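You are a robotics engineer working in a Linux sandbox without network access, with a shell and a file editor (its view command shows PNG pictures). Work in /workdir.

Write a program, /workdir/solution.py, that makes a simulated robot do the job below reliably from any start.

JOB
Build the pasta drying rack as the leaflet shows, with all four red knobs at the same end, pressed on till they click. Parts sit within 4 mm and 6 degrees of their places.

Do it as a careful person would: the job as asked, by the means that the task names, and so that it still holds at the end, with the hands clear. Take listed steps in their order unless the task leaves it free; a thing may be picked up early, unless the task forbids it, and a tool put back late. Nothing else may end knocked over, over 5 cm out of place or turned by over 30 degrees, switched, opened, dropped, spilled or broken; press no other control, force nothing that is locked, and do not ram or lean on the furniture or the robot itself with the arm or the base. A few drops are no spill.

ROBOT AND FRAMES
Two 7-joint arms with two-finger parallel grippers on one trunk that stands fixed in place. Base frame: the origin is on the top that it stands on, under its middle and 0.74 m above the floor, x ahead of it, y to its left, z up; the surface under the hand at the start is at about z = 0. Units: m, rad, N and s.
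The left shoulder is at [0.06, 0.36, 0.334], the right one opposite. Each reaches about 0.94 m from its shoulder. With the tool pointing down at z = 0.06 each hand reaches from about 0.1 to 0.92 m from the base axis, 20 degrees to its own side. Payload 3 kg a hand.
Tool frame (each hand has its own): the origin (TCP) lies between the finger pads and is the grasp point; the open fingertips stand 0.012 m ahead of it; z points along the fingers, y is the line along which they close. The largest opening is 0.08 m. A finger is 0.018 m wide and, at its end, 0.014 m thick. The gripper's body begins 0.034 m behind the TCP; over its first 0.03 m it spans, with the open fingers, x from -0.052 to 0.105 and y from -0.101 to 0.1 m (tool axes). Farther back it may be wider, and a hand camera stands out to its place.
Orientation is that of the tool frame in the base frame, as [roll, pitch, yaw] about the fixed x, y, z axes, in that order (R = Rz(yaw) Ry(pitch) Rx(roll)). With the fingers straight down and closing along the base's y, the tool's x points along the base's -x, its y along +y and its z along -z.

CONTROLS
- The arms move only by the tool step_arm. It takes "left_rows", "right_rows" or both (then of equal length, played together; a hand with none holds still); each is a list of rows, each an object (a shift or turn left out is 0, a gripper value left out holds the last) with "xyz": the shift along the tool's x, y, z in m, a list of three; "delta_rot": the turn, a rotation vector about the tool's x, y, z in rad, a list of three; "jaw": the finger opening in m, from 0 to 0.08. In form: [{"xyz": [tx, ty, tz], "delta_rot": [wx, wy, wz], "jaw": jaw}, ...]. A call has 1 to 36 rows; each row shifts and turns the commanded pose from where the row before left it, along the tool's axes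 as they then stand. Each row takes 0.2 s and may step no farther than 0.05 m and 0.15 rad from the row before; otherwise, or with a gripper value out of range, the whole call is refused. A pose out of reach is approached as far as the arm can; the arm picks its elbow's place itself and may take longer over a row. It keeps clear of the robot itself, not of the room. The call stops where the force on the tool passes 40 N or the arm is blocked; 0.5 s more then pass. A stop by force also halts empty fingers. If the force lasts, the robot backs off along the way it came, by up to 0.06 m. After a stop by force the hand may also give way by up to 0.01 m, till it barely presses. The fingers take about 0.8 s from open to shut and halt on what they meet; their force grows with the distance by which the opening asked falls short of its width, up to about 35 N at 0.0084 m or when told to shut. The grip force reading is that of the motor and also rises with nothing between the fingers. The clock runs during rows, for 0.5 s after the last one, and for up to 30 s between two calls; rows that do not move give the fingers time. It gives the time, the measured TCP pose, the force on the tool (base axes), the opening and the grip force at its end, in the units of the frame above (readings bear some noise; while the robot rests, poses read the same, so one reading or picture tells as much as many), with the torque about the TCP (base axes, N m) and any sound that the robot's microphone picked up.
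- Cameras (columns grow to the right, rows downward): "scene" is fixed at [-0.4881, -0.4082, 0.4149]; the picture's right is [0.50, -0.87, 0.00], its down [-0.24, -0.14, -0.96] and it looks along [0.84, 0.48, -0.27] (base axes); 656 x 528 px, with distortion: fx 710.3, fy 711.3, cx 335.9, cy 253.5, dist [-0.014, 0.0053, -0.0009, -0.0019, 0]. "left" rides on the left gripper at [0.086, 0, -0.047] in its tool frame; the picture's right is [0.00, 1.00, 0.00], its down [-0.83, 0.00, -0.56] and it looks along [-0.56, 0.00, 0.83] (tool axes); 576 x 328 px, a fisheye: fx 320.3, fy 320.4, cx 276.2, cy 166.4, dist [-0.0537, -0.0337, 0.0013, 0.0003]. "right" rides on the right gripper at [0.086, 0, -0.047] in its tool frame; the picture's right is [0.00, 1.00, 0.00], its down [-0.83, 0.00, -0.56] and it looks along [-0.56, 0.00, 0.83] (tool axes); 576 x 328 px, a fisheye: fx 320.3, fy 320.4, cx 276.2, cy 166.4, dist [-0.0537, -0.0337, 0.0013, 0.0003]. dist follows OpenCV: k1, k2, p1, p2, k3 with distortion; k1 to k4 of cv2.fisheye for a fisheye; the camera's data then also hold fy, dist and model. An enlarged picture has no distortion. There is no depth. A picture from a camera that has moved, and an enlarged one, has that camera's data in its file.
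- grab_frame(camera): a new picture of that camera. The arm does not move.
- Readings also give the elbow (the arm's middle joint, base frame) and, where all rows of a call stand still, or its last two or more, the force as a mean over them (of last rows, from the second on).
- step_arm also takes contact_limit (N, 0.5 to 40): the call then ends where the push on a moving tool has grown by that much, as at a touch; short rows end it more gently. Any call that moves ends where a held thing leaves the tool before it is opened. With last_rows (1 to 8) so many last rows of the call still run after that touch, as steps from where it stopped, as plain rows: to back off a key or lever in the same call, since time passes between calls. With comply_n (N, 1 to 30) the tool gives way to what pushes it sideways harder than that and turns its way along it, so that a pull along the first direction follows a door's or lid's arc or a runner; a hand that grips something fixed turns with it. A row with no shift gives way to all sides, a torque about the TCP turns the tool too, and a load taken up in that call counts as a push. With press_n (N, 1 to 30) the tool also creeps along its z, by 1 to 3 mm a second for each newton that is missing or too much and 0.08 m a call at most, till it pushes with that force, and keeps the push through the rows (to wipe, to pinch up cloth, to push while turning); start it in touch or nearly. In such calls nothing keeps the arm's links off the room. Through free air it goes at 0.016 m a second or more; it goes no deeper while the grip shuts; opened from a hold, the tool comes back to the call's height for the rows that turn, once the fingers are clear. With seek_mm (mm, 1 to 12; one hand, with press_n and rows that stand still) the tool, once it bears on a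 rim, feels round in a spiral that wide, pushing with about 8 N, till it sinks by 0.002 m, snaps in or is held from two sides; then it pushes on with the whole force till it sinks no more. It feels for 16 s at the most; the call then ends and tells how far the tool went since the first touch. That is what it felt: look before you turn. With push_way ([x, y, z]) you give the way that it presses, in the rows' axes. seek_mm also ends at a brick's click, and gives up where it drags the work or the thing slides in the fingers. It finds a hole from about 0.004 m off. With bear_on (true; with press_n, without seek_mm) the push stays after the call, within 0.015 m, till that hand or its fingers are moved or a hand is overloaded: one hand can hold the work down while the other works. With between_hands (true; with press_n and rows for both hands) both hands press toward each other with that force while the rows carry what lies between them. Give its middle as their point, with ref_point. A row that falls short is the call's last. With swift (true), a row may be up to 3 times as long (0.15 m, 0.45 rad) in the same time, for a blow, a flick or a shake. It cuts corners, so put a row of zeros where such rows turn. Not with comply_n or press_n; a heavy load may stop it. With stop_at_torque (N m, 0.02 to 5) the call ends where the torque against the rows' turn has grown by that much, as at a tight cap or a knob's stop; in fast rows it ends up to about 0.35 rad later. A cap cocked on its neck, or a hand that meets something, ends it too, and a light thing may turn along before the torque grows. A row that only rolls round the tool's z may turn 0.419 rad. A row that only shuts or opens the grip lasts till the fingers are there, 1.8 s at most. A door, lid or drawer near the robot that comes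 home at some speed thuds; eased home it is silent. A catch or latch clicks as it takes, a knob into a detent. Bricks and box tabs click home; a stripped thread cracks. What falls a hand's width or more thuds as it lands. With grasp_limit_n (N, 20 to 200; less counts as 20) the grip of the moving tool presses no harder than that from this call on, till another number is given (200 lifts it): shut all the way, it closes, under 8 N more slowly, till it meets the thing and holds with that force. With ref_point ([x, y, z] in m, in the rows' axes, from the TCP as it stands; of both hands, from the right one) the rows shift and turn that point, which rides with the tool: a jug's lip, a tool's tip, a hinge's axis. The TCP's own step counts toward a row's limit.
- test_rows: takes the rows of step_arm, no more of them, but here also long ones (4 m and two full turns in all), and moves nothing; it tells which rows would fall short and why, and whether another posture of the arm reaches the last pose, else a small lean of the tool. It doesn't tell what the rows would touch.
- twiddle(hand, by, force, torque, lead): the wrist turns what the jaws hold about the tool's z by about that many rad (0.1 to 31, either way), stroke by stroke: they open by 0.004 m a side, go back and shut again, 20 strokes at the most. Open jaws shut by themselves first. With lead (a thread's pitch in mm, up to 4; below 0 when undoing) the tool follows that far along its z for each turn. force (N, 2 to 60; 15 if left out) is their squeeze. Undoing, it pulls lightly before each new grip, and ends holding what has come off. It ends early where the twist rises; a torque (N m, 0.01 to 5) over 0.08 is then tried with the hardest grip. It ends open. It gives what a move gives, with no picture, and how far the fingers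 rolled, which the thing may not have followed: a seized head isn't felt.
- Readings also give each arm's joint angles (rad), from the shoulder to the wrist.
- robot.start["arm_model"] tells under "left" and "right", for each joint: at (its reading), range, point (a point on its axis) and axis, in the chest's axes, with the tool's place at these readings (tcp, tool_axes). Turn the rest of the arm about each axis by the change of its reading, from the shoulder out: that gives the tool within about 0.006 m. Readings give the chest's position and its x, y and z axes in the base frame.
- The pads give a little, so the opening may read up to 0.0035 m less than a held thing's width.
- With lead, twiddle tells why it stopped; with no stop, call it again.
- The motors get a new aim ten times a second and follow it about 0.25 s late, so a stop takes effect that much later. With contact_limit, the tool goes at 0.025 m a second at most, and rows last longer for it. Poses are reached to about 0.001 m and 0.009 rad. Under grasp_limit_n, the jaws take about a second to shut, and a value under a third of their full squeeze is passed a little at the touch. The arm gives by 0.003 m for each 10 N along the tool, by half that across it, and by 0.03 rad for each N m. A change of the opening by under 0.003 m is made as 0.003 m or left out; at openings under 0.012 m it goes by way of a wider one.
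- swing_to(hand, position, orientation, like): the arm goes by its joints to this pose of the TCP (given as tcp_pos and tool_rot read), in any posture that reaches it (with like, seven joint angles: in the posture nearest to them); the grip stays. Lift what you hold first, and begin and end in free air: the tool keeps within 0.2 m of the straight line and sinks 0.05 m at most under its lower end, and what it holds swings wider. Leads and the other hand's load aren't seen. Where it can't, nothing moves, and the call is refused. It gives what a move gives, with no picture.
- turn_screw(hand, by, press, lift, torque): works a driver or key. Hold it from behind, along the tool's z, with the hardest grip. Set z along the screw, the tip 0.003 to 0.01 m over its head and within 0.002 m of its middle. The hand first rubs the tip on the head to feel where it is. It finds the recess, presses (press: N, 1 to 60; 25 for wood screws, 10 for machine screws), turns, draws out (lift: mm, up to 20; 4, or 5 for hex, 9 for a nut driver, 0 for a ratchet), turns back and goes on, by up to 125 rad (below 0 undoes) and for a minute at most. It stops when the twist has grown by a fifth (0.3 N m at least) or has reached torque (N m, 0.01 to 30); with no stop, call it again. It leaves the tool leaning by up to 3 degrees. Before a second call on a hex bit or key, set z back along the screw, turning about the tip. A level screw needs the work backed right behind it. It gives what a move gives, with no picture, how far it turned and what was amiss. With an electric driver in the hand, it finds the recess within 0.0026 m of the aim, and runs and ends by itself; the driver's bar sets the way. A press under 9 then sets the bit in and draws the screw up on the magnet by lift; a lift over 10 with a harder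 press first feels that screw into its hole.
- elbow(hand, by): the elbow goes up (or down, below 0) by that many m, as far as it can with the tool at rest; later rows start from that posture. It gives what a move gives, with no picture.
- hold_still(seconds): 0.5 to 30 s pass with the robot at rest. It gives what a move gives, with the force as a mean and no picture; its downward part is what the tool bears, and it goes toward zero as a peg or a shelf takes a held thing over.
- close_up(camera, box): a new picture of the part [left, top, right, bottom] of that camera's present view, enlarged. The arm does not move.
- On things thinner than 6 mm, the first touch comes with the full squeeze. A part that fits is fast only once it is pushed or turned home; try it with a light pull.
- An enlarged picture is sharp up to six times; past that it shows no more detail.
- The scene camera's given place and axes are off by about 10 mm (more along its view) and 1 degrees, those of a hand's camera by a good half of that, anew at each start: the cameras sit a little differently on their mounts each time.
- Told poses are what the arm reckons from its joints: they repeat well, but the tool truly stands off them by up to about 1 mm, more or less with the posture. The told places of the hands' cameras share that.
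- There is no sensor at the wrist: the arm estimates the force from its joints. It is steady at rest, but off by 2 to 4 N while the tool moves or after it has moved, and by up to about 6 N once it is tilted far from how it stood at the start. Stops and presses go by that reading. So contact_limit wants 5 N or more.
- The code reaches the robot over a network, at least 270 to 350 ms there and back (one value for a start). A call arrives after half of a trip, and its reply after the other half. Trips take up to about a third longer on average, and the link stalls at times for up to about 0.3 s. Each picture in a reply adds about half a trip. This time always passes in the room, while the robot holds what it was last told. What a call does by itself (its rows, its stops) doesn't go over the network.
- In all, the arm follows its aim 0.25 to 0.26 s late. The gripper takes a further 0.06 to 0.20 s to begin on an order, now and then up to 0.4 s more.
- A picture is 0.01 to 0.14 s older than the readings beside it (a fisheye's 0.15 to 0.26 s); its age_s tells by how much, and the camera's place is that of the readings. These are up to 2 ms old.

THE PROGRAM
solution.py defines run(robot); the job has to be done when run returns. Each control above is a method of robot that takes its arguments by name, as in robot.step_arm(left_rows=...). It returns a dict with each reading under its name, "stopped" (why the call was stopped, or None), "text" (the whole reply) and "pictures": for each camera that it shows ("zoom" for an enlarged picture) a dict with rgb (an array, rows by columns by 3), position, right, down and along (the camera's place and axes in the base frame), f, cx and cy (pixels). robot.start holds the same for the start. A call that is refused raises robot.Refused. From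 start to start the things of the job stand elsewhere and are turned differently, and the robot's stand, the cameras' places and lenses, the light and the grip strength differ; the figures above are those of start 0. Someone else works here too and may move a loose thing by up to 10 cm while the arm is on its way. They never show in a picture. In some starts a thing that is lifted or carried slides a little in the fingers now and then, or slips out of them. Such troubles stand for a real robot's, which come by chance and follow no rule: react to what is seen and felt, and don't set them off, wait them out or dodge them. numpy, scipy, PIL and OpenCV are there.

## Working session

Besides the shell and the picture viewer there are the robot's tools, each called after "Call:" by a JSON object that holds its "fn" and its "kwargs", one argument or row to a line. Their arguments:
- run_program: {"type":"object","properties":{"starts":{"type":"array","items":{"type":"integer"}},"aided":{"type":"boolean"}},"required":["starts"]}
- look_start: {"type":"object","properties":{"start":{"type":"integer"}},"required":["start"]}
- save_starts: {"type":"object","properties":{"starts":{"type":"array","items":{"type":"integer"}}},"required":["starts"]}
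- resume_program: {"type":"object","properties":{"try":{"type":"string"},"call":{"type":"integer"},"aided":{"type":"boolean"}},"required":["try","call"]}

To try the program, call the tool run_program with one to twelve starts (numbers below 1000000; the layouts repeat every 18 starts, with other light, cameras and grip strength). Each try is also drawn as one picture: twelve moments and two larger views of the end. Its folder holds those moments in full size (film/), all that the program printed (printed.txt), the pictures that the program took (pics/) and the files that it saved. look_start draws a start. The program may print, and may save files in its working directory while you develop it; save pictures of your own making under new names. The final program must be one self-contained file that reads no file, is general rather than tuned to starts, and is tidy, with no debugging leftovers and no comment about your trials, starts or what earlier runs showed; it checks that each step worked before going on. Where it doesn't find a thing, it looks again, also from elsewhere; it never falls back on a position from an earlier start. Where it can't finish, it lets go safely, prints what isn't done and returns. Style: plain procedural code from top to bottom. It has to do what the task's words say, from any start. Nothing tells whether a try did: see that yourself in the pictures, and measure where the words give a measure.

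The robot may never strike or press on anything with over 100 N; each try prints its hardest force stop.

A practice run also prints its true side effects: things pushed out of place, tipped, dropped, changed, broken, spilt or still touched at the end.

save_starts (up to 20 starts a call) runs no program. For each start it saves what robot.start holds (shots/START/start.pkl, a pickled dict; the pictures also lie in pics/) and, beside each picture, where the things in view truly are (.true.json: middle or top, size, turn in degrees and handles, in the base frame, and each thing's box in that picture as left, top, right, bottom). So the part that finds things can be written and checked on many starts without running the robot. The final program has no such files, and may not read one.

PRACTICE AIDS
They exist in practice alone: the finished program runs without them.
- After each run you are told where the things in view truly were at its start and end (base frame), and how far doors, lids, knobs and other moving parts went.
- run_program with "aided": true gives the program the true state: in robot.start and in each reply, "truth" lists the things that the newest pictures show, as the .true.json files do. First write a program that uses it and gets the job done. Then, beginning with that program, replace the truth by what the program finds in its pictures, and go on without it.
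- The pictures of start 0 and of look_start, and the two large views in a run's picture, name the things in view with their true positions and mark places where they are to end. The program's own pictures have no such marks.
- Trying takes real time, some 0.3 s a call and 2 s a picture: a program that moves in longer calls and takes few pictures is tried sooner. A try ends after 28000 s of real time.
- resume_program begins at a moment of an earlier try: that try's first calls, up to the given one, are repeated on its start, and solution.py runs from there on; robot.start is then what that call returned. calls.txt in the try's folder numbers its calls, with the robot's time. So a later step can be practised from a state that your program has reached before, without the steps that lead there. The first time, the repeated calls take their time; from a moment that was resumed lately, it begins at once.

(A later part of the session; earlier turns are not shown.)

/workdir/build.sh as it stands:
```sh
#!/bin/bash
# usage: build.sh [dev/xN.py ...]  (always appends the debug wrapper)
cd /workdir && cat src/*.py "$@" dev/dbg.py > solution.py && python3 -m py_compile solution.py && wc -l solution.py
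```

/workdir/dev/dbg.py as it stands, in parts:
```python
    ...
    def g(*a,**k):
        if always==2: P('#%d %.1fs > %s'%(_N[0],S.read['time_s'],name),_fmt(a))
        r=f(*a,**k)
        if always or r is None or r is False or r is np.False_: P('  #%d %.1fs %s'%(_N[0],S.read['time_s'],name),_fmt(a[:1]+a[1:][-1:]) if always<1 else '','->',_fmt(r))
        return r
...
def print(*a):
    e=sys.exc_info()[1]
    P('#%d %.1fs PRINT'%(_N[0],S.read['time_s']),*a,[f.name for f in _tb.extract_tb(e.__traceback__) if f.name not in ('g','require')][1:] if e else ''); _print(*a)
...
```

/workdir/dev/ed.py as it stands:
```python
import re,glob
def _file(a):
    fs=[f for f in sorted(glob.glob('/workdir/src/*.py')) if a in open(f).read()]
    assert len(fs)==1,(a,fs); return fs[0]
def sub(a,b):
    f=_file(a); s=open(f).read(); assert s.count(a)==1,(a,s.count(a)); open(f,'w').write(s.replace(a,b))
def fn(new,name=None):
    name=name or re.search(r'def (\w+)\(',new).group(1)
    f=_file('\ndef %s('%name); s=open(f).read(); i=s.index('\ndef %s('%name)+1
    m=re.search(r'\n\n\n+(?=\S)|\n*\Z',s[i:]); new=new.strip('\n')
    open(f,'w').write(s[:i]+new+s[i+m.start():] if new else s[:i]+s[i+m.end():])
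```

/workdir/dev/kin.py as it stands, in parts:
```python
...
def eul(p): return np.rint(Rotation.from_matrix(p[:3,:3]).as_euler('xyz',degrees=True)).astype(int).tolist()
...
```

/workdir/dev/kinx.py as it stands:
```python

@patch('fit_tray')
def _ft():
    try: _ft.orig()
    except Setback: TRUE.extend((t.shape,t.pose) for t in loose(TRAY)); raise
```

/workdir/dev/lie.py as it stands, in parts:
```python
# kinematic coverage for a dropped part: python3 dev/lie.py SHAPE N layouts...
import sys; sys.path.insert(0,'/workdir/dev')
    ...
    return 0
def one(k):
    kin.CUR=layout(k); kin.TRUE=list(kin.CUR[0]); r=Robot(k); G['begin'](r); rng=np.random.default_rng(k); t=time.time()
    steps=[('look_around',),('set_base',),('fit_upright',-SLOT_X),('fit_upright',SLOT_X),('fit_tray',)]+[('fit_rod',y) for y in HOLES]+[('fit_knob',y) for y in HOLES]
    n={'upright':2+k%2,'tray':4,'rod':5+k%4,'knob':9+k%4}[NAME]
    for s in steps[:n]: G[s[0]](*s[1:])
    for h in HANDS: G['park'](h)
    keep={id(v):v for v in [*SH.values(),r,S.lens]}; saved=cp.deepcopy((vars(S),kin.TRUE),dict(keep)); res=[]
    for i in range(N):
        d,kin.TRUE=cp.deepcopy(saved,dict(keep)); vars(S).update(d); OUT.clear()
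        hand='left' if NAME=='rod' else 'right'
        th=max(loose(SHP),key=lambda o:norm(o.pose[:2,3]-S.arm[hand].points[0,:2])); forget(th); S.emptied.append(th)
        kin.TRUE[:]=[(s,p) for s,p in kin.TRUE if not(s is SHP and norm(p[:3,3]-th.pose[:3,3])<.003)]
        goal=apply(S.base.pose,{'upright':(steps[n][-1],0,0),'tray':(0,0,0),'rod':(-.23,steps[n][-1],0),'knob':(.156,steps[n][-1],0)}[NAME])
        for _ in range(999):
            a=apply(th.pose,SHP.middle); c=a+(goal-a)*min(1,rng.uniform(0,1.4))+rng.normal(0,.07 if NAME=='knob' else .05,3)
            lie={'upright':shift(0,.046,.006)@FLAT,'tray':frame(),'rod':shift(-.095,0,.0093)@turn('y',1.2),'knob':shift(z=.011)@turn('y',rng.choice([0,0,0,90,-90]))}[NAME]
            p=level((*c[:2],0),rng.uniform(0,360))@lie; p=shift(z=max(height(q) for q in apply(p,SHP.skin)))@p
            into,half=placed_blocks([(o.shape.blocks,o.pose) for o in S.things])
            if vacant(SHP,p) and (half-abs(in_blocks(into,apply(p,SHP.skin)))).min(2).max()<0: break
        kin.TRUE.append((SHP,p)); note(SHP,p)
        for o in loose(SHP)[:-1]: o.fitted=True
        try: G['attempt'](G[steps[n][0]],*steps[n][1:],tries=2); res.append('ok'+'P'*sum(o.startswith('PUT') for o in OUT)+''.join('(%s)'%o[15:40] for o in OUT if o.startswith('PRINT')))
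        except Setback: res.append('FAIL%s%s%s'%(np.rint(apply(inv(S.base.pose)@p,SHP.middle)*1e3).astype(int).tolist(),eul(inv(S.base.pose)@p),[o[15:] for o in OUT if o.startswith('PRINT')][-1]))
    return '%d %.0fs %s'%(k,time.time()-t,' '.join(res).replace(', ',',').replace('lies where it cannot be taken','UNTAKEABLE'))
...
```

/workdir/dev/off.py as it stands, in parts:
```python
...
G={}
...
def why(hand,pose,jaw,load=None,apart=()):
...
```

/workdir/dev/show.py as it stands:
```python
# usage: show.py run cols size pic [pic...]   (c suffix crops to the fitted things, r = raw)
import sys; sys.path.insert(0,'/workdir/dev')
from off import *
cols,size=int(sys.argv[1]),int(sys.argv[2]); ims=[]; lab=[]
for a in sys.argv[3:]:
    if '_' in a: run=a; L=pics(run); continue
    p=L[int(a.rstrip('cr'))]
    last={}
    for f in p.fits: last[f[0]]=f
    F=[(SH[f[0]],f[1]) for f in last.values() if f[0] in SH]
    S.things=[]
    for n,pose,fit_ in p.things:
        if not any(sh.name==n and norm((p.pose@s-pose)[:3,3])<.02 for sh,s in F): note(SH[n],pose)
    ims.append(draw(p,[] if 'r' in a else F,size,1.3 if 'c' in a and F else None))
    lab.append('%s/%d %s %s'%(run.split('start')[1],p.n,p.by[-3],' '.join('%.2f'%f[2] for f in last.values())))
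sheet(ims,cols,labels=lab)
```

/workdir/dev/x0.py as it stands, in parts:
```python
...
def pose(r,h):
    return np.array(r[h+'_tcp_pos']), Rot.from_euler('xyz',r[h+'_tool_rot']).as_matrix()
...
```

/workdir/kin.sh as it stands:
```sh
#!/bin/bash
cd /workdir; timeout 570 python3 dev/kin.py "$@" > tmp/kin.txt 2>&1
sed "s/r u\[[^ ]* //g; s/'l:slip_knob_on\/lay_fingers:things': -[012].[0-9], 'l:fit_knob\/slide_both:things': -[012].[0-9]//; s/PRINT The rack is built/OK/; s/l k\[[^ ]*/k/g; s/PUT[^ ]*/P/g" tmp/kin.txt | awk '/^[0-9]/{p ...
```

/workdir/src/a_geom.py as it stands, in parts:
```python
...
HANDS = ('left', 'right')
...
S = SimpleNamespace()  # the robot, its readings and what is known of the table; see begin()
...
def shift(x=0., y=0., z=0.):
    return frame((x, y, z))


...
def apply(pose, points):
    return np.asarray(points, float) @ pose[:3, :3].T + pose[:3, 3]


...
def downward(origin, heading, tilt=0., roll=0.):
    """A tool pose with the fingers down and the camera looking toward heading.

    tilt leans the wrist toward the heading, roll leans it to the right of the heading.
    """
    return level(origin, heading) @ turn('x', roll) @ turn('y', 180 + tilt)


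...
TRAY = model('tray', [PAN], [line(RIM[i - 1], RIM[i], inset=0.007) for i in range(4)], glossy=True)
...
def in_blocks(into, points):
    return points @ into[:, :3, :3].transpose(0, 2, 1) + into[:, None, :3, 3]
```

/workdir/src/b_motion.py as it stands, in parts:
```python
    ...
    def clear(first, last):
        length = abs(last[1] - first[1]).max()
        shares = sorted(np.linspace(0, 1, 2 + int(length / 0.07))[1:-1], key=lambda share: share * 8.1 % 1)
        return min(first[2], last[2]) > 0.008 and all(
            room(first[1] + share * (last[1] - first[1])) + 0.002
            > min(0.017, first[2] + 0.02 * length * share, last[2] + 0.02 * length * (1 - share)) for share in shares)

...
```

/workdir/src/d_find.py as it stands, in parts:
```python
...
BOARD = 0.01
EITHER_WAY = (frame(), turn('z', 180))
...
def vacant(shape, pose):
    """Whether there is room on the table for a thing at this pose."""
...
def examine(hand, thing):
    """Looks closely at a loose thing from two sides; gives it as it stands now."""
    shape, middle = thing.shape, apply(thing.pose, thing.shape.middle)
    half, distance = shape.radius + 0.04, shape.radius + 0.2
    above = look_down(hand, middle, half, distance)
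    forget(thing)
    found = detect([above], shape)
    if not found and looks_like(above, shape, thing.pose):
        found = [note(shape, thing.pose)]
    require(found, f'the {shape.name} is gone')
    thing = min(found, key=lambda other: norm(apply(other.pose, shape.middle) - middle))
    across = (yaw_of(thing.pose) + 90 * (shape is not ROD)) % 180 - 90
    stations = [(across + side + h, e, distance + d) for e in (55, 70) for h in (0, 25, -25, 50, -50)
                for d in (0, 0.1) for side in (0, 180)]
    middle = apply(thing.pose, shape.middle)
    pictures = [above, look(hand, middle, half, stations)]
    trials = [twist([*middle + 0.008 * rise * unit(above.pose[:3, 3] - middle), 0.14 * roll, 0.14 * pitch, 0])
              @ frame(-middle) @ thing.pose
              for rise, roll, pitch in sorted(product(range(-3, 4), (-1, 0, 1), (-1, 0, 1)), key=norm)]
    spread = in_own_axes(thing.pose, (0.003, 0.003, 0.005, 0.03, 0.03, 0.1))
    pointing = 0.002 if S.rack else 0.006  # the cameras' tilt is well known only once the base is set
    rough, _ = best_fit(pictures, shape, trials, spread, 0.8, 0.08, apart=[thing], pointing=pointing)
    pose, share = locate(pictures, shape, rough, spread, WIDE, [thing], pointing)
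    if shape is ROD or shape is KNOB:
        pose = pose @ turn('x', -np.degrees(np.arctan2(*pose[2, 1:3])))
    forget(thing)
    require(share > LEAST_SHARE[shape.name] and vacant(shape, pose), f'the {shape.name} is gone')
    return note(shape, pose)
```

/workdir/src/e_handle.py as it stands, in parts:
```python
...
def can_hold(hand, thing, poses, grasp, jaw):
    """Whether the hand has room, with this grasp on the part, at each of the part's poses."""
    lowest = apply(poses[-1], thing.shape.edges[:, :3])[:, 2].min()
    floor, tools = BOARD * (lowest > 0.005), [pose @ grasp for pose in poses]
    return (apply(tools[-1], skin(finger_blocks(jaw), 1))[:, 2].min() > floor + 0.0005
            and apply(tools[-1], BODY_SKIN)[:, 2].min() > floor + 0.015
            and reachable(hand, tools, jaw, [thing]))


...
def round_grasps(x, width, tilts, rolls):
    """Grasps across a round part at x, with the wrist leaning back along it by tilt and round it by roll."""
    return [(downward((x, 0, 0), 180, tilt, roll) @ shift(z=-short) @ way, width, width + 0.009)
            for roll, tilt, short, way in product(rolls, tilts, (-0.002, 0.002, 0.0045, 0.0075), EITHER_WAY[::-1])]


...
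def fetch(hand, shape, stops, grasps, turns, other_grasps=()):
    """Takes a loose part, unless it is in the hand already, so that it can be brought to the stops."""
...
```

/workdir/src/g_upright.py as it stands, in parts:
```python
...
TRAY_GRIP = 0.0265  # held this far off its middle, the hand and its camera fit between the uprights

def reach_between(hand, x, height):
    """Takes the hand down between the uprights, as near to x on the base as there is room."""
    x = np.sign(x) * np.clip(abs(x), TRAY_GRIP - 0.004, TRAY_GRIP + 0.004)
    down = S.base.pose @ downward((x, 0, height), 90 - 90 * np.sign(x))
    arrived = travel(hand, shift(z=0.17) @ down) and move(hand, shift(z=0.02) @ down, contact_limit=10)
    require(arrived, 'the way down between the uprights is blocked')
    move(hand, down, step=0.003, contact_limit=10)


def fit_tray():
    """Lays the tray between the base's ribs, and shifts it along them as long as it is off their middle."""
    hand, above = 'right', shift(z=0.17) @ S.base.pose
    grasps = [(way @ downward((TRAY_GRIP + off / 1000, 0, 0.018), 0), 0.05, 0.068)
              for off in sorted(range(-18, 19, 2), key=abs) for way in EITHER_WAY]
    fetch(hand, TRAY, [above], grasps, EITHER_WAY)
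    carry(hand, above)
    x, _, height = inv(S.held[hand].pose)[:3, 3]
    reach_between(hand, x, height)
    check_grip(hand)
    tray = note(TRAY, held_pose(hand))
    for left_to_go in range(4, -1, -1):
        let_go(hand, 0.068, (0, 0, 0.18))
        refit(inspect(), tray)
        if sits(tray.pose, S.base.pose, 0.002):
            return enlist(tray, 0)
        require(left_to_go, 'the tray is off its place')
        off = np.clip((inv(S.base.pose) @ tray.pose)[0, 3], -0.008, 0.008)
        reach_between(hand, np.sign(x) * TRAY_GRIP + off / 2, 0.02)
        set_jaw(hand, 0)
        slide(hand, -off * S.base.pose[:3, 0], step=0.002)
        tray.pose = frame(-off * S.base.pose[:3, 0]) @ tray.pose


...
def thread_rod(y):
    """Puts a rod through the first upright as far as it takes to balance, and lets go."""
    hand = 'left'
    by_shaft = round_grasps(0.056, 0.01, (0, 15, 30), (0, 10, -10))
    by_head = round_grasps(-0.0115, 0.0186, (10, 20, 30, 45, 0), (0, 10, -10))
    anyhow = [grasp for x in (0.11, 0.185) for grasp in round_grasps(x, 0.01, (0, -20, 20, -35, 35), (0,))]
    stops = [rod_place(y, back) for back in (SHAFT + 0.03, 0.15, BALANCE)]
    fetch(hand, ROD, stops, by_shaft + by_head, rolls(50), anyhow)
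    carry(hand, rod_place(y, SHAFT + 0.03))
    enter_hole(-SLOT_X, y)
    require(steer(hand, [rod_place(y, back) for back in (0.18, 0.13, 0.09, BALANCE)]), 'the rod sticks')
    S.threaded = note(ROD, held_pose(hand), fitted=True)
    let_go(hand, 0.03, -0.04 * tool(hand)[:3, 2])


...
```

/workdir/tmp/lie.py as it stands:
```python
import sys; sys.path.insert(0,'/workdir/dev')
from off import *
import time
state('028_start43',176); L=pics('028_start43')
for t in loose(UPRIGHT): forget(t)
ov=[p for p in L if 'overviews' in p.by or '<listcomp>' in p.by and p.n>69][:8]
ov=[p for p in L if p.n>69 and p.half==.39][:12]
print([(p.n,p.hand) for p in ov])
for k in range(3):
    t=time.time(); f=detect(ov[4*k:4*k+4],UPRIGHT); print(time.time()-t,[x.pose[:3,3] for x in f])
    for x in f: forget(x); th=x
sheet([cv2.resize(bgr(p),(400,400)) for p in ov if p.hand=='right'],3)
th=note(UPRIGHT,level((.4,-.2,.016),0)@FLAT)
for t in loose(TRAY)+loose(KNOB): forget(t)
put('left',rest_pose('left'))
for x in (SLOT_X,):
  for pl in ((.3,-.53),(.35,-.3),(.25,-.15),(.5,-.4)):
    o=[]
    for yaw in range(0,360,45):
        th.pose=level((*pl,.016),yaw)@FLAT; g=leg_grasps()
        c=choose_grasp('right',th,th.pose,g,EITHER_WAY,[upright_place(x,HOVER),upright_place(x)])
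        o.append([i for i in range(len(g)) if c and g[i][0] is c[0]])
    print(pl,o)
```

```bash
cd /workdir && cat dev/slides.py | head -30; cat dev/dbg.py | head -110
```

```text
import sys,glob,re,numpy as np
for f in sorted(sum((glob.glob('/workdir/runs/%s*/trace.txt'%a) for a in sys.argv[1:]),[])):
    prev=''
    for l in open(f):
        m=re.match(r'\s+best (\w+) (\[.*?\]) .* d \[(.*)\] q (.*)',l)
        if m and 'find_threaded' not in prev:
            d=np.array(m.group(3).split(),float)
            if abs(d[:3]).max()>3 or abs(d[4:] if m.group(1)!='upright' else d[3:]).max()>(60 if m.group(1)=='knob' else 30) or float(m.group(4))<.6: print(f.split('/')[3],m.group(1),m.group(2),np.rint(d).astype(int).tolist(),m.group(4))
        if 'left the tool' in l: print(f.split('/')[3],'LEFT',l.split()[0],l.split(' p[')[-1].strip())
        prev=l


# ======== DEBUG
import warnings; warnings.simplefilter("ignore")
import sys, pickle as _pk, time as _tm, functools as _ft, traceback as _tb
np.set_printoptions(precision=1,suppress=True,linewidth=200)
_LOG=[]; _OUT=[]
def P(*a): _OUT.append(' '.join(str(x) for x in a))
def _fmt(v):
    if isinstance(v,np.ndarray) and v.shape==(4,4): return 'T%s%s'%(np.round(v[:3,3]*1e3,1).tolist(),np.round(Rotation.from_matrix(v[:3,:3]).as_euler('xyz',degrees=True),1).tolist())
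    if isinstance(v,np.ndarray): return str(np.round(v*1e3,1).tolist()) if v.size<8 else 'arr'
    if isinstance(v,SimpleNamespace): return getattr(v,'name',None) or ('pic%d'%v.n if hasattr(v,'n') else (v.shape.name+_fmt(v.pose) if hasattr(v,'shape') else 'ns'))
    if isinstance(v,(list,tuple)): return '['+','.join(_fmt(x) for x in v[:6])+']'
    if isinstance(v,float): return '%.4g'%v
    return str(v)[:40]
_snap=snap
def snap(hand,point,half):
    p=_snap(hand,point,half); p.n=len(_LOG)
    _LOG.append(dict(vars(p),rgb=cv2.imencode('.png',p.rgb.astype(np.uint8))[1],things=[(t.shape.name,t.pose,t.fitted) for t in S.things],truth=S.read.get('truth'),fits=[],by=[f.name for f in _tb.extract_stack()[:-1] if f.name!='g'][-4:],eye=S.eye[hand],table=dict(S.table),call=_N[0],point=point,half=half))
    return p
_locate=locate
def locate(pictures,shape,guess,*a,**k):
    r=_locate(pictures,shape,guess,*a,**k)
    st=[f.name for f in _tb.extract_stack()]
    if 'detect' not in st and sys._getframe(1).f_code.co_name not in ('best_fit','find_rack'):
        for p in pictures: _LOG[p.n]['fits'].append((shape.name,inv(p.pose)@r[0],r[1],guess,a))
        if 'inspect' in st:
            if True: _Q.append('%s%s%.2f'%(shape.name[0],_fmt((r[0] if shape is BASE else inv(S.base.pose)@r[0])[:3,3]),r[1]))
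        elif len(a)<2 or a[1][0]<.007: P('     locate',shape.name,[p.n for p in pictures],_fmt(r[0]),'d',gap(frame(),inv(guess)@r[0])*1e3,'q %.2f'%r[1])
    return r
_best_fit=best_fit
def best_fit(pictures,shape,trials,*a,**k):
    r=_best_fit(pictures,shape,trials,*a,**k)
    if sys._getframe(1).f_code.co_name!='refit':
        for p in pictures: _LOG[p.n]['fits'].append((shape.name,inv(p.pose)@r[0],r[1],trials[0],a))
        P('     best',shape.name,[p.n for p in pictures],_fmt(r[0]),'d',gap(frame(),inv(trials[0])@r[0])*1e3,'q %.2f'%r[1])
    return r
_Q=[]; _inspect=inspect
def inspect():
    try: return _inspect()
    finally: P('   inspect',len(_LOG)-1,*_Q); _Q.clear()
_steer=steer
def steer(hand,places):
    r=_steer(hand,places); d=inv(places[-1])@held_pose(hand)
    if len(places)>1: P('     steer',r,_fmt(d[:3,3]),_fmt(apply(d,TIP)-TIP) if hand=='left' else '',force(hand))
    return r
_call=call; _N=[0]; _FLIM=[9]
def call(control,**k):
    _N[0]+=1
    try: r=_call(control,**k)
    except Exception as e: P('     REFUSED',control,e); raise
    x=[l for l in r['text'].split('\n') if not l.startswith(('time_s','left_','right_','chest','taken','every row','head pan','stops so far','hardest press')) and 'joints allow' not in l and 'times; it has' not in l]
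    x=[l.replace(' (the readings are from after the stop)','').replace('; the commanded pose is now the measured one','') for l in x]
    hs=[h for h in HANDS if h+'_rows' in k or k.get('hand')==h]
    if x or any(norm(force(h))>_FLIM[0] for h in hs): P('     #%d %.1fs'%(_N[0],S.read['time_s']),control,str(x)[:260] if x else '',*['%s F%s M%s p%s w%.1f'%(h[0],force(h),np.round(S.read[h+'_moment'],2).tolist(),_fmt(tool(h)[:3,3]),1e3*opening(h)) for h in hs])
    return r
def _trace(name,always):
    f=globals().get(name)
    if f is None: return
    def g(*a,**k):
        if always==2: P('#%d %.1fs > %s'%(_N[0],S.read['time_s'],name),_fmt(a))
        r=f(*a,**k)
        if always or r is None or r is False or r is np.False_: P('  #%d %.1fs %s'%(_N[0],S.read['time_s'],name),_fmt(a[:1]+a[1:][-1:]) if always<1 else '','->',_fmt(r))
        return r
    globals()[name]=g
for _n in 'move travel look swing'.split(): _trace(_n,0)
for _n in 'stands_true'.split(): _trace(_n,1)
for _n in 'set_base fit_upright fit_tray fit_rod fit_knob examine survey pick lay_fingers put_down true_up find_rack find_threaded'.split(): _trace(_n,2)
def _checkpoint():
    d={k:v for k,v in vars(S).items() if k not in ('robot','read')}
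    class Pk(_pk.Pickler):
        def persistent_id(self,o): return o.name if isinstance(o,SimpleNamespace) and hasattr(o,'edges') and o.name.upper() in globals() else None
    Pk(open('state%d.pkl'%_N[0],'wb')).dump(d); P('CHECKPOINT',_N[0])
def _resume():
    if '_STATE' not in globals(): return False
    import io,base64,zlib
    class Un(_pk.Unpickler):
        def persistent_load(self,n): return globals()[n.upper()]
    vars(S).update(Un(io.BytesIO(zlib.decompress(base64.b64decode(_STATE)))).load()); _N[0]=_N0
    return True
_begin=begin
def begin(robot):
    if '_STATE' in globals(): S.robot,S.read=robot,dict(robot.start); _resume()
    else: _begin(robot)
_attempt=attempt; _K=[0]
def attempt(step,*a):
    _K[0]+=1
    if _K[0]<getattr(S,'step',0): return
    if _K[0]>globals().get('_LAST',99): raise SystemError('last')
    S.step=_K[0]; _checkpoint(); _attempt(step,*a)
_print=print
def print(*a):
    e=sys.exc_info()[1]
    P('#%d %.1fs PRINT'%(_N[0],S.read['time_s']),*a,[f.name for f in _tb.extract_tb(e.__traceback__) if f.name not in ('g','require')][1:] if e else ''); _print(*a)
_run=run
def run(robot):
    t=_tm.time(); c=_tm.process_time()
    try: _run(robot)
    except Setback as e: P('SETBACK',e,[f.name for f in _tb.extract_tb(e.__traceback__) if f.name!='g'][2:])
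    except Exception: P(_tb.format_exc()[-900:])
    finally:
        P('real %.0f cpu %.0f pics %d'%(_tm.time()-t,_tm.process_time()-c,len(_LOG)))
        _pk.dump(_LOG,open('log.pkl','wb')); open('trace.txt','w').write('\n'.join(_OUT)+'\n')
```

```bash
cd /workdir && python3 - <<'X'
import glob,re,numpy as np
for f in sorted(glob.glob('runs/0[23]*/trace.txt'))[-75:]:
    prev=''
    for l in open(f):
        m=re.match(r'\s+best (\w+) (\[.*?\]) .* d \[(.*)\] q (.*)',l)
        p=re.match(r'\s+locate (base|upright) (\[\d+, \d+\])',prev)
        if m and p and p.group(2)==m.group(2):
            d=np.array(m.group(3).split(),float)
            if abs(d[:3]).max()>3.5 : print(f.split('/')[1],m.group(1),np.rint(d).astype(int).tolist(),m.group(4))
        prev=l
X
python3 dev/show.py 4 400 034_start131 36 37 54 55
```

```text
028_start39 rod [5, 1, 0, 0, -12, -10] 0.76
028_start42 upright [0, 0, -9, -2, 2, 0] 0.93
028_start43 upright [0, 0, -4, -3, -4, -1] 0.57
028_start43 upright [0, 0, -8, -23, -7, -2] 0.58
028_start43 upright [0, 0, -5, 2, 0, 1] 0.47
028_start48 rod [3, 0, -9, 0, 12, -5] 0.86
029_start56 upright [0, 0, -17, 0, -6, -2] 0.95
029_start60 upright [2, -4, -35, -26, -52, 0] 0.82
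030_start74 upright [0, 1, -23, -1, 8, 0] 0.87
030_start85 rod [8, 0, -12, 0, 374, 0] 0.32
030_start89 rod [0, 0, 8, 0, 41, 0] 0.73
034_start131 upright [0, 1, -20, 3, 5, 1] 0.95
034_start131 rod [1, -1, 4, 0, 253, -3] 0.70
```

View /workdir/tmp/m.png

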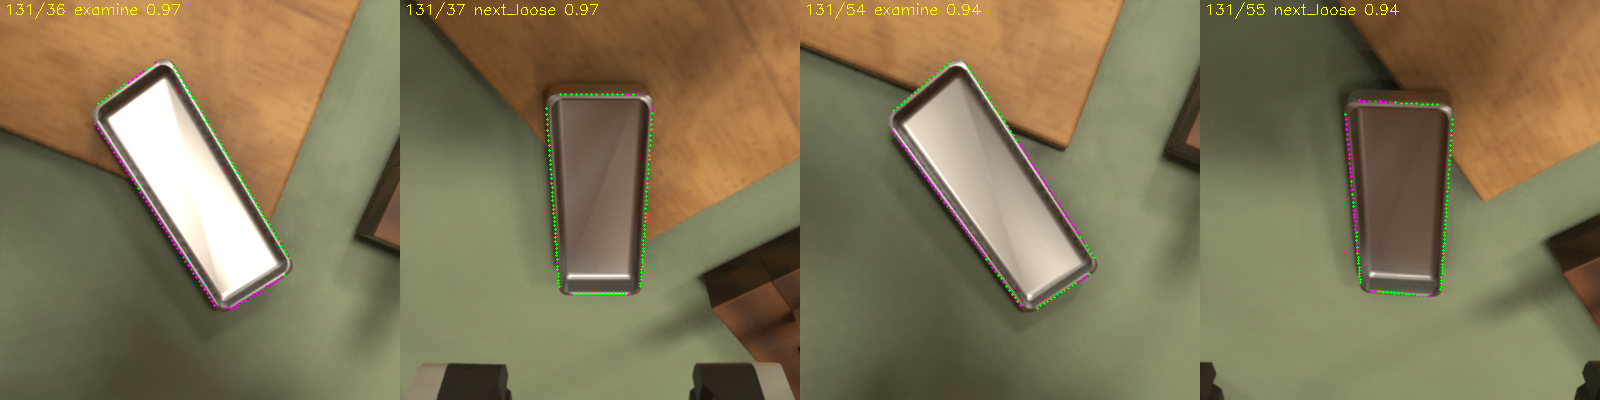

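```bash
cd /workdir && python3 - <<'X'
import sys; sys.path.insert(0,'dev')
from ed import *
sub("""    lowest = apply(poses[-1], thing.shape.edges[:, :3])[:, 2].min()
    floor, tools = BOARD * (lowest > 0.005), [pose @ grasp for pose in poses]
""","""    lowest = apply(poses[-1], thing.shape.core)[:, 2].min()
    floor, tools = BOARD * (lowest > BOARD - 0.001), [pose @ grasp for pose in poses]
""")
sub("trials, spread, 0.8, 0.08, apart=[thing], pointing=pointing)","trials, spread, 0.9, 0.08, apart=[thing], pointing=pointing)")
s=open('dev/lie.py').read()
s=s.replace("def one(k):","""_re=G['rehandle']; WHY=[None]
def rehandle_(thing,grasps,turns,suits):
    try: return _re(thing,grasps,turns,suits)
    except Setback:
        us={h:[g for g in grasps if list(G['ways_out'](h,thing,thing.pose,g[0],g[2]))] for h in HANDS}
        pl=list(G['spare_places'](thing.shape)); su=list(islice(filter(suits,pl),30))
        WHY[0]='us%d/%d pl%d su%d'%(len(us['left']),len(us['right']),len(pl),len(su)); raise
G['rehandle']=rehandle_
def one(k):""")
s=s.replace("if o.startswith('PRINT')][-1]))","if o.startswith('PRINT')][-1])+str(WHY[0]))")
open('dev/lie.py','w').write(s)
X
cat dev/kin.py; timeout 500 python3 dev/lie.py rod 10 0 4 5 13
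```

```text
# kinematic stand-in: python3 dev/kin.py LAYOUT... [-v]
import sys,os; os.environ['OMP_NUM_THREADS']='1'; os.environ['OPENBLAS_NUM_THREADS']='1'; sys.path.insert(0,'/workdir/dev')
from off import *
import time, traceback
cv2.setNumThreads(1)
LAY=pickle.load(open('/workdir/tmp/layouts.pkl','rb'))
def layout(k):
    L=LAY[k]; get=lambda n:[t for t in L if n in t['name']]
    def board(name,part,rel,dyaw):
        b=get(name)
        if b: return level((*b[0]['centre'][:2],0),b[0]['yaw'])
        ps=get(part); yaw=(ps[0]['yaw']+dyaw)%180-180
        return level((*np.mean([p['centre'][:2] for p in ps],0),0),yaw)@shift(-rel)
    U=board('upright board','rack upright',.0775,0); R=board('rod board','drying rod',0,90)
    b=get('rack base')[0]; l=get('leaflet')[0]; t=get('tray')[0]
    th=[(LEAFLET,level((*l['centre'][:2],0),l['yaw'])@shift(y=-.096)),(BASE,level((*b['centre'][:2],BASE_TOP),b['yaw'])),(TRAY,level((*t['centre'][:2],.01),t['yaw']))]
    th+=[(UPRIGHT,U@shift(x,0,.16)) for x in (.045,.11)]+[(ROD,R@shift(-.095,y,.027)) for y in (-.075,-.025,.025,.075)]+[(KNOB,U@shift(x,y,.021)) for x in (-.1,-.04) for y in (-.085,-.025)]
    yh=np.clip(round((U[1,3]+.318)/.05)*.05,0,.2)+.628
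    return th,U,R,yh,(.678 if k in (0,10) else .72)
class Robot:
    class Refused(Exception): pass
    def __init__(s,k): s.start=pickle.load(open('/workdir/shots/%d/start.pkl'%k,'rb')); s.n=0; s.worst=[]
    def at(s,h,q):
        p=forward(h,q)[0]; return {h+'_joint angles':q,h+'_tcp_pos':p[:3,3],h+'_tool_rot':Rotation.from_matrix(p[:3,:3]).as_euler('xyz')}
    def swing_to(s,hand,position,orientation,like):
        s.n+=1; return dict(s.at(hand,np.array(like)),stopped=None,text='')
    def hold_still(s,**k): return dict(stopped=None,text='')
    def step_arm(s,**k):
        s.n+=1; out=dict(stopped=None,text='heard: snap' if 'left_rows' in k and 'right_rows' in k else '')
        for h in HANDS:
            p,q=tool(h),joints(h)
            for r in k.get(h+'_rows',[]):
                if 'jaw' in r: out[h+'_gripper_width']=r['jaw'] or W[0]
                p=p@twist(np.r_[r.get('xyz',[0]*3),r.get('delta_rot',[0]*3)])
                for i in range(30):
                    pose,pts,ax=forward(h,q); e=gap(pose,p)
                    if norm(e)<1e-6: break
                    J=np.vstack([np.cross(ax,pose[:3,3]-pts).T,ax.T]); q=np.clip(q+np.linalg.pinv(J)@e,S.arm[h].low-.03,S.arm[h].high+.03)
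                if norm(e)>2e-3: OUT.append('   SHORT %s %.1f'%(h,norm(e)*1e3))
                if 'xyz' in r:
                    c=clearance(h,q,surroundings(h),opening(h))
                    if c<-.0005: s.worst.append((round(c*1e3,1),h[0]+':'+'/'.join([f.name for f in traceback.extract_stack() if f.name not in ('call','move','slide','step_arm','g')][-2:])+':'+min(why(h,q,opening(h)).items(),key=lambda kv:kv[1][0])[0][3:]))
            if h+'_rows' in k: out.update(s.at(h,q))
        return out
W=[0]; OUT=[]
def patch(name):
    def d(f): f.orig=G.get(name); G[name]=f; return f
    return d
@patch('snap')
def _(hand,point,half): return SimpleNamespace(hand=hand,tool=tool(hand),pose=tool(hand)@S.eye[hand],hands=[hand_blocks(h) for h in HANDS])
@patch('locate')
def _(pictures,shape,guess,*a,**k): return guess,1.
@patch('fit')
def _(views,spread,reaches): return np.zeros(len(spread)),1.
@patch('calibrate_on_fingers')
def _(hand): return True
@patch('measure_table')
def _(hand): G['look_down'](hand,(.38,.36*SIDE[hand],0),.39,.55); S.table_high[:2]=CUR[4],CUR[3]; S.table_low[1]=CUR[3]-1.388
@patch('detect')
def _(pictures,shape,*a,**k): return [note(sh,p) for sh,p in TRUE if sh is shape and G['missing'](sh) and not any(t.shape is sh and norm(t.pose[:3,3]-p[:3,3])<.003 for t in S.things)]
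@patch('clutter')
def _():
    base=S.base; G['look_down']('right',(.3,.09,0),.39,.55)
    pts=[apply(P_,np.vstack([skin([((-a,-b,0),(a,b,.01))],.02),block_edges(((-a,-b,0),(a,b,.01)),.006)[:,:3]])) for P_,a,b in ((CUR[1],.14,.12),(CUR[2],.135,.11))]
    pts+=[apply(t.pose,t.shape.edges[::3,:3]) for t in S.things if t is not base]
    pts+=[circle(0,.085,1,count=60)[:,[1,2,0]]+S.arm[h].points[0]*(1,1,0) for h in HANDS]+[circle(0,.05,1)[:,[1,2,0]]]
    pts=np.vstack(pts); return pts[pts[:,2]<.06,:2]
@patch('close_on')
def _co(hand,thing,grasp,width,jaw,*a):
    W[0]=width
    try: _co.orig(hand,thing,grasp,width,jaw,*a)
    finally: W[0]=0
    TRUE[:]=[(s,p) for s,p in TRUE if not (s is thing.shape and norm(p[:3,3]-thing.pose[:3,3])<.003)]
@patch('put_down')
def _pd(hand,place):
    sh=S.held[hand].shape; _pd.orig(hand,place); TRUE.append((sh,place)); OUT.append('PUT%s'%np.rint([*place[:3,3]*1e3,yaw_of(place)]).astype(int).tolist())
@patch('looks_like')
def _(*a): return False
def eul(p): return np.rint(Rotation.from_matrix(p[:3,:3]).as_euler('xyz',degrees=True)).astype(int).tolist()
@patch('pick')
def _cg(hand,thing,r):
    _cg.orig(hand,thing,r)
    if r: OUT.append('%s %s%s%s'%(hand[0],thing.shape.name[0],eul(r[0]@turn('y',180)),eul(r[4])))
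    return r
G['P']=lambda *a:None; G['_fmt']=lambda a:''; G['_FLIM']=[0]; G['_resume']=lambda:False; G['_checkpoint']=lambda:None; G['print']=lambda *a:OUT.append('PRINT '+' '.join(map(str,a)))
if os.path.exists('/workdir/dev/kinx.py'): exec(open('/workdir/dev/kinx.py').read())
if 'run' not in G: exec(open('/workdir/dev/x5.py').read(),G)
G['attempt'].__kwdefaults__['tries']=4
def one(k):
    global CUR,TRUE
    CUR=layout(k); TRUE=list(CUR[0]); OUT.clear(); r=Robot(k); t=time.time()
    try: G['run'](r)
    except Setback as e: OUT.append('SETBACK %s %s'%(e,[f.name for f in traceback.extract_tb(e.__traceback__)][2:]))
    except Exception: OUT.append(traceback.format_exc())
    w={}
    for c,n in r.worst: w[n]=min(w.get(n,9),float(c))
    return '%d: %.0fs %d calls base %s %s\n   %s'%(k,time.time()-t,r.n,np.rint([*S.base.pose[:2,3]*1e3,yaw_of(S.base.pose)]) if getattr(S,'base',None) else None,w,' '.join(OUT).replace(', ',',').replace('][0,0,0]',']').replace('r k[0,0,180]','K'))
if __name__=='__main__':
    from multiprocessing import Pool
    ks=[int(a) for a in sys.argv[1:]] or range(18)
    with Pool(os.cpu_count(),maxtasksperchild=1) as p:
        for o in p.imap(one,ks): print(o,flush=True)
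0 97s ok FAIL[-186,-53,-15][0,1,139]the rod UNTAKEABLE.us0/0 pl1 su1 FAIL[-230,-126,-15][0,1,-149]the rod UNTAKEABLE.us0/0 pl1 su1 ok ok FAIL[-261,-102,-15][0,1,100]the rod UNTAKEABLE.us0/0 pl1 su1 okP okP ok ok
4 115s FAIL[-216,-91,7][0,1,25]the rod UNTAKEABLE.us0/0 pl1 su1 FAIL[-253,-101,-15][0,1,2]the rod UNTAKEABLE.us0/0 pl1 su1 ok FAIL[-249,48,-15][0,1,174]the rod UNTAKEABLE.us0/0 pl1 su1 FAIL[-187,-62,7][0,1,-133]the rod UNTAKEABLE.us0/0 pl1 su1 FAIL[-208,-215,-15][0,1,-45]the rod UNTAKEABLE.us0/0 pl1 su1 FAIL[-205,-60,-15][0,1,171]the rod UNTAKEABLE.us0/0 pl1 su1 ok FAIL[-264,-49,-15][0,1,-180]the rod UNTAKEABLE.us0/0 pl1 su1 ok
5 109s FAIL[-218,-88,-15][0,1,-132]the rod UNTAKEABLE.us0/0 pl2 su2 ok FAIL[-243,-54,-15][0,1,-172]the rod UNTAKEABLE.us0/0 pl2 su2 FAIL[-166,-31,-25][0,1,-89]the rod UNTAKEABLE.us0/0 pl2 su2 ok okP ok ok okP ok
13 104s FAIL[-278,-176,-15][0,1,71]the rod UNTAKEABLE.us0/0 pl2 su2 okP ok FAIL[-194,-56,7][0,1,10]the left hand found no place to look from.us0/0 pl2 su2 ok ok ok FAIL[-244,-151,-15][0,1,119]the rod UNTAKEABLE.us0/0 pl2 su2 FAIL[-249,-55,-15][0,1,-7]the rod UNTAKEABLE.us0/0 pl2 su2 ok
```

```bash
cd /workdir && python3 - <<'X'
import sys; sys.path.insert(0,'dev')
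from ed import *
sub("anyhow = [grasp for x in (0.11, 0.185) for grasp in round_grasps(x, 0.01, (0, -20, 20, -35, 35), (0,))]",
    "anyhow = sum((round_grasps(x, 0.01, (0, -20, 20, -35, 35), (0,)) for x in (0.11, 0.185, 0.14, 0.08, 0.025)), [])")
s=open('dev/lie.py').read()
s=s.replace("""            if vacant(SHP,p) and""","""            hit=lambda p:(half-abs(in_blocks(into,apply(p,np.vstack([SHP.skin,SHP.core]))))).min(2).max()>0
            for dz in np.arange(.03,-.001,-.002):
                if hit(shift(z=dz)@p): p=shift(z=dz+.002)@p; break
            if vacant(SHP,p) and""")
open('dev/lie.py','w').write(s)
X
timeout 280 python3 dev/lie.py rod 10 0 4 5 13;  timeout 280 python3 dev/lie.py tray 12 0 4 5 13
```

```text
0 122s okP ok ok okP okP FAIL[-186,-53,-15][0,1,139]the rod UNTAKEABLE.us0/4 pl1 su1 okP ok ok FAIL[-230,-126,7][0,1,-149]the rod UNTAKEABLE.us0/0 pl1 su1
4 145s ok okP FAIL[-186,-83,5][0,1,69]the rod UNTAKEABLE.us0/0 pl1 su1 okP FAIL[-257,-123,9][0,1,68]the rod UNTAKEABLE.us9/12 pl1 su1 ok ok FAIL[-216,-91,7][0,1,25]the rod UNTAKEABLE.us0/0 pl1 su1 ok FAIL[-238,-84,7][0,1,21]the rod UNTAKEABLE.us0/0 pl1 su1
5 128s okP ok ok okP okP FAIL[-166,-31,-25][0,1,-89]the rod UNTAKEABLE.us0/0 pl2 su2 okP ok okP ok
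13 116s okP okP ok FAIL[-194,-56,7][0,1,10]the left hand found no place to look from.None ok FAIL[-156,41,23][0,1,-10]the left hand found no place to look from.None okP ok okP ok
```

```bash
cd /workdir && python3 - <<'X'
s=open('dev/lie.py').read()
s=s.replace("""        WHY[0]='us""","""        if os.environ.get('WHY'):
            print(np.rint(apply(inv(S.base.pose)@thing.pose,SHP.middle)*1e3),np.rint(apply(thing.pose,SHP.middle)*1e3),len(S.barred),OUT)
            for g in grasps[::int(os.environ['WHY'])]: print('  ',np.rint(g[0][:3,3]*1e3),eul(g[0]),[why(h,thing.pose@g[0],g[2],apart=[thing]) for h in HANDS])
        WHY[0]='us""")
open('dev/lie.py','w').write(s)
X
WHY=41 timeout 280 python3 dev/lie.py rod 10 4 | cut -c1-250 | head -40
```

```text
[-186.  -83.    5.] [267. 291.  37.] 0 []
   [110.   0.  -2.] [180, 0, 180] ['no posture', {'to_things': (-3.4, [21, 616], (37, 930)), 'to_other': (12.4, [5, 924], (35, 930))}]
   [185.   0.  -2.] [180, 0, 0] [{'to_things': (-5.8, [22, 238], (37, 930))}, {'to_things': (-5.8, [22, 238], (37, 930))}]
   [140.  -0.   2.] [180, 0, 180] ['no posture', {'to_things': (-5.1, [21, 620], (37, 930))}]
   [80. -0.  2.] [180, 0, 0] ['no posture', {'to_things': (3.2, [21, 842], (37, 930)), 'to_other': (-8.9, [5, 924], (35, 930))}]
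   [25. -0.  4.] [180, 0, 180] ['no posture', {'to_things': (6.8, [10, 849], (37, 930)), 'to_other': (-49.1, [1, 470], (35, 930))}]
[-186.  -83.    5.] [267. 291.  37.] 0 ['PRINT Setback: the rod lies where it cannot be taken.']
   [110.   0.  -2.] [180, 0, 180] ['no posture', {'to_things': (-3.4, [21, 616], (37, 930)), 'to_other': (12.4, [5, 924], (35, 930))}]
   [185.   0.  -2.] [180, 0, 0] [{'to_things': (-5.8, [22, 238], (37, 930))}, {'to_things': (-5.8, [22, 238], (37, 930))}]
   [140.  -0.   2.] [180, 0, 180] ['no posture', {'to_things': (-5.1, [21, 620], (37, 930))}]
   [80. -0.  2.] [180, 0, 0] ['no posture', {'to_things': (3.2, [21, 842], (37, 930)), 'to_other': (-8.9, [5, 924], (35, 930))}]
   [25. -0.  4.] [180, 0, 180] ['no posture', {'to_things': (6.8, [10, 849], (37, 930)), 'to_other': (-49.1, [1, 470], (35, 930))}]
[-257. -123.    9.] [227. 362.  41.] 0 []
   [110.   0.  -2.] [180, 0, 180] ['no posture', {'to_things': (-3.1, [10, 885], (37, 930)), 'to_other': (-39.4, [3, 924], (35, 930))}]
   [185.   0.  -2.] [180, 0, 0] ['no posture', {'to_things': (-1.8, [14, 883], (37, 930)), 'to_other': (19.0, [5, 924], (35, 930))}]
   [140.  -0.   2.] [180, 0, 180] ['no posture', {'to_things': (-0.8, [12, 847], (37, 930)), 'to_other': (-15.8, [5, 923], (35, 930))}]
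   [80. -0.  2.] [180, 0, 0] ['no posture', {'to_things': (0.4, [10, 883], (37, 930)), 'to_other': (-63.1, [3, 924], (35, 930)), 'to_mast': (12.7, [914], (930,))}]
   [25. -0.  4.] [180, 0, 180] ['no posture', {'to_other': (-100.5, [3, 924], (35, 930)), 'to_mast': (-11.3, [914], (930,))}]
[-257. -123.    9.] [227. 362.  41.] 0 ['PRINT Setback: the rod lies where it cannot be taken.']
   [110.   0.  -2.] [180, 0, 180] ['no posture', {'to_things': (-3.1, [10, 885], (37, 930)), 'to_other': (-39.4, [3, 924], (35, 930))}]
   [185.   0.  -2.] [180, 0, 0] ['no posture', {'to_things': (-1.8, [14, 883], (37, 930)), 'to_other': (19.0, [5, 924], (35, 930))}]
   [140.  -0.   2.] [180, 0, 180] ['no posture', {'to_things': (-0.8, [12, 847], (37, 930)), 'to_other': (-15.8, [5, 923], (35, 930))}]
   [80. -0.  2.] [180, 0, 0] ['no posture', {'to_things': (0.4, [10, 883], (37, 930)), 'to_other': (-63.1, [3, 924], (35, 930)), 'to_mast': (12.7, [914], (930,))}]
   [25. -0.  4.] [180, 0, 180] ['no posture', {'to_other': (-100.5, [3, 924], (35, 930)), 'to_mast': (-11.3, [914], (930,))}]
[-216.  -91.    7.] [259. 321.  39.] 0 []
   [110.   0.  -2.] [180, 0, 180] ['no posture', 'no posture']
   [185.   0.  -2.] [180, 0, 0] ['no posture', {'to_things': (-16.4, [21, 925], (37, 930))}]
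   [140.  -0.   2.] [180, 0, 180] [{'to_things': (14.1, [12, 853], (37, 930))}, 'no posture']
   [80. -0.  2.] [180, 0, 0] ['no posture', {'to_things': (-1.6, [12, 883], (37, 930)), 'to_other': (-21.6, [5, 924], (35, 930))}]
   [25. -0.  4.] [180, 0, 180] ['no posture', 'no posture']
[-216.  -91.    7.] [259. 321.  39.] 0 ['PRINT Setback: the rod lies where it cannot be taken.']
   [110.   0.  -2.] [180, 0, 180] ['no posture', 'no posture']
   [185.   0.  -2.] [180, 0, 0] ['no posture', {'to_things': (-16.4, [21, 925], (37, 930))}]
   [140.  -0.   2.] [180, 0, 180] [{'to_things': (14.1, [12, 853], (37, 930))}, 'no posture']
   [80. -0.  2.] [180, 0, 0] ['no posture', {'to_things': (-1.6, [12, 883], (37, 930)), 'to_other': (-21.6, [5, 924], (35, 930))}]
   [25. -0.  4.] [180, 0, 180] ['no posture', 'no posture']
[-238.  -84.    7.] [266. 343.  39.] 0 []
   [110.   0.  -2.] [180, 0, 180] ['no posture', {'to_things': (-2.1, [12, 847], (37, 930)), 'to_other': (9.2, [5, 924], (35, 930))}]
   [185.   0.  -2.] [180, 0, 0] ['no posture', {'to_things': (-4.0, [22, 426], (37, 930))}]
   [140.  -0.   2.] [180, 0, 180] [{'to_things': (2.0, [12, 851], (37, 930))}, {'to_things': (2.0, [12, 851], (37, 930))}]
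```

```bash
cd /workdir && python3 - <<'X'
import sys; sys.path.insert(0,'dev')
from ed import *
sub("    anyhow = sum((round_grasps(x, 0.01, (0, -20, 20, -35, 35), (0,)) for x in (0.11, 0.185, 0.14, 0.08, 0.025)), [])",
    "    anyhow = [grasp for roll, x in product((0, 25, -25), (0.11, 0.185, 0.14, 0.08, 0.025))\n              for grasp in round_grasps(x, 0.01, (0, -20, 20, -35, 35), (roll,))]")
s=open('dev/lie.py').read()
s=s.replace("def one(k):","""def pr(*a):
    e=sys.exc_info()[1]; OUT.append('PRINT '+' '.join(map(str,a))+('' if 'cannot be taken' in a[0] or not e else '/'.join(f.name for f in traceback.extract_tb(e.__traceback__)[1:] if f.name not in ('g','require'))))
G['print']=pr
def one(k):""")
s=s.replace("if o.startswith('PRINT')][-1])+str(WHY[0]))","if o.startswith('PRINT')][0])+str(WHY[0]))")
s=s.replace("vars(S).update(d); OUT.clear()","vars(S).update(d); OUT.clear(); WHY[0]=''")
open('dev/lie.py','w').write(s)
X
timeout 570 python3 dev/lie.py rod 10 0 4 5 13 17 2
```

```text
0 125s okP ok ok okP okP FAIL[-186,-53,-15][0,1,139]the rod UNTAKEABLE.us0/4 pl1 su1 okP ok ok FAIL[-230,-126,7][0,1,-149]the rod UNTAKEABLE.us0/2 pl1 su1
4 151s ok okP FAIL[-186,-83,5][0,1,69]the rod UNTAKEABLE.us0/0 pl1 su1 okP okP ok ok FAIL[-216,-91,7][0,1,25]the rod UNTAKEABLE.us4/8 pl1 su1 ok FAIL[-238,-84,7][0,1,21]the rod UNTAKEABLE.us3/1 pl1 su1
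5 140s okP ok ok okP okP FAIL[-166,-31,-25][0,1,-89]the rod UNTAKEABLE.us0/0 pl2 su2 okP ok okP ok
13 129s okP okP ok FAIL[-194,-56,7][0,1,10]the rod could not be carried over.fit_rod/thread_rod/carry ok FAIL[-156,41,23][0,1,-10]the rod could not be carried over.fit_rod/thread_rod/carry okP ok okP ok
17 144s okP FAIL[-211,-65,7][0,1,-179]the rod could not be carried over.fit_rod/thread_rod/fetch/rehandle_/rehandle/_pd/put_down/carryus26/0 pl3 su2 ok okP ok ok okP ok ok okP
2 111s ok ok okP ok ok ok ok okP okP ok
```

```bash
cd /workdir && timeout 570 python3 dev/lie.py tray 10 0 13 5 4
```

```text
0 424s FAIL[-10,-4,8][0,0,59]the tray UNTAKEABLE.us0/0 pl97 su30 FAIL[66,51,8][0,0,24]the tray UNTAKEABLE.us0/0 pl97 su30 ok FAIL[-2,26,8][0,0,135]the tray UNTAKEABLE.us0/0 pl97 su30 FAIL[-33,19,8][0,0,83]the tray UNTAKEABLE.us0/0 pl97 su30 FAIL[-18,11,8][0,0,66]the tray UNTAKEABLE.us0/0 pl97 su30 FAIL[28,-52,8][0,0,-148]the tray UNTAKEABLE.us0/0 pl57 su30 ok ok FAIL[118,82,8][0,0,64]the tray UNTAKEABLE.us0/0 pl97 su30
13 287s ok FAIL[-36,-12,8][0,0,-84]the tray UNTAKEABLE.us0/0 pl217 su30 ok FAIL[74,63,8][0,0,-10]the tray UNTAKEABLE.us0/0 pl225 su30 FAIL[-15,-59,8][0,0,135]the tray UNTAKEABLE.us0/0 pl169 su30 FAIL[138,47,8][0,0,-69]the tray UNTAKEABLE.us0/0 pl225 su30 ok okP FAIL[70,99,8][0,0,-87]the tray UNTAKEABLE.us0/0 pl225 su30 FAIL[-42,54,8][0,0,5]the tray UNTAKEABLE.us0/0 pl225 su30
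```

```bash
cd /workdir && python3 - <<'X'
import sys; sys.path.insert(0,'dev')
from ed import *
sub("""    grasps = [(way @ downward((TRAY_GRIP + off / 1000, 0, 0.018), 0), 0.05, 0.068)
              for off in sorted(range(-18, 19, 2), key=abs) for way in EITHER_WAY]
    fetch(hand, TRAY, [above], grasps, EITHER_WAY)
""","""    grasps = tray_grasps([TRAY_GRIP + 0.002 * n for n in sorted(range(-9, 10), key=abs)], (0,))
    anyhow = tray_grasps((0, 0.025, -0.025, 0.05, -0.05), (0, 20, -20, 35, -35))
    fetch(hand, TRAY, [above], grasps, EITHER_WAY, anyhow)
""")
sub("def reach_between(","""def tray_grasps(spots, tilts):
    \"\"\"Grasps across the tray at these spots along it, high enough for the fingers to clear the base's ribs.\"\"\"
    return [(way @ downward((x, 0, 0.018), 0, tilt), 0.05, 0.068) for tilt, x, way in product(tilts, spots, EITHER_WAY)]


def reach_between(""")
X
awk 'length>120' src/*.py; ./build.sh; ./kin.sh 0 1 2 3 4 5 6 7 8
```

```text
1793 solution.py

0: 65s 518 calls base [350. 125. -90.] {'l:fit_rod/steer:things': -2.0, 'r:retire/travel:other': -12.3, 'l:fit_rod/lay_fingers:things': -0.7, }   r t[0,0,0][0,0,180] l r[0,-15,0][30,0,0] l r[0,-15,0][20,0,0] l r[0,-15,0] l r[0,30,180] K K k P K k P K OK.
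1: 57s 513 calls base [370. 150. -90.] {'l:fit_rod/steer:things': -2.0, 'r:retire/travel:other': -12.1, 'l:fit_rod/lay_fingers:things': -0.7, }   r t[0,0,180] l r[0,-15,0][20,0,0] l r[0,0,0][10,0,0] l r[0,-15,0] l r[0,-15,0] K K K k P K OK.
2: 90s 557 calls base [370.  35. -90.] {'l:fit_rod/lay_fingers:things': -0.7}   r t[0,0,0][0,0,180] l r[0,-15,0][20,0,0] l r[0,-15,0][10,0,0] l r[0,30,180] l r[-11,-20,4] k P K k P K k P K k P K OK.
3: 96s 592 calls base [370.  40. -90.] {'l:fit_rod/lay_fingers:things': -0.7}   r t[0,0,0][0,0,180] l r[0,-15,0][20,0,0] l r[0,-15,0][10,0,0] l r[12,29,-174] r r[0,0,0][-10,0,0] P l r[0,0,0] k P K k P K k P K k P K OK.
4: 69s 487 calls base [350. 105. -90.] {'l:thread_rod/steer:things': -3.1, 'r:retire/travel:other': -12.0, 'l:fit_rod/lay_fingers:things': -0.7, }   r t[0,0,0][0,0,180] l r[10,-15,-3][40,0,0] l r[0,-15,0][20,0,0] l r[0,30,180] l r[0,30,180] K K K k P K OK.
5: 67s 503 calls base [370. 200. -90.] {'l:fit_rod/steer:things': -2.0, 'r:retire/travel:other': -12.4, 'l:fit_rod/lay_fingers:things': -0.7, }   r t[0,0,0][0,0,180] l r[0,-15,0][20,0,0] l r[0,0,0][10,0,0] l r[0,0,0] l r[0,-15,0] K K K K OK.
6: 73s 494 calls base [370. 110. -90.] {'l:thread_rod/let_go:other': -2.8, 'r:retire/travel:other': -12.3, 'l:fit_rod/lay_fingers:things': -0.7, }   r t[0,0,0][0,0,180] l r[0,-15,0][20,0,0] l r[0,-15,0][10,0,0] l r[12,29,-174] l r[12,29,-174] K K k P K k P K OK.
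7: 70s 494 calls base [370.  70. -90.] {'l:fit_rod/lay_fingers:things': -0.7}   r t[0,0,0][0,0,180] l r[10,-15,-3][30,0,0] l r[0,-15,0][10,0,0] l r[0,30,180] l r[0,45,180] K K K k P K OK.
8: 72s 499 calls base [370. 135. -90.] {'r:retire/travel:other': -12.1, 'l:fit_rod/lay_fingers:things': -0.7, }   r t[0,0,0][0,0,180] l r[0,-10,0][20,0,0] l r[0,0,0][10,0,0] l r[0,-15,0] l r[0,30,180] K K K k P K OK.
```

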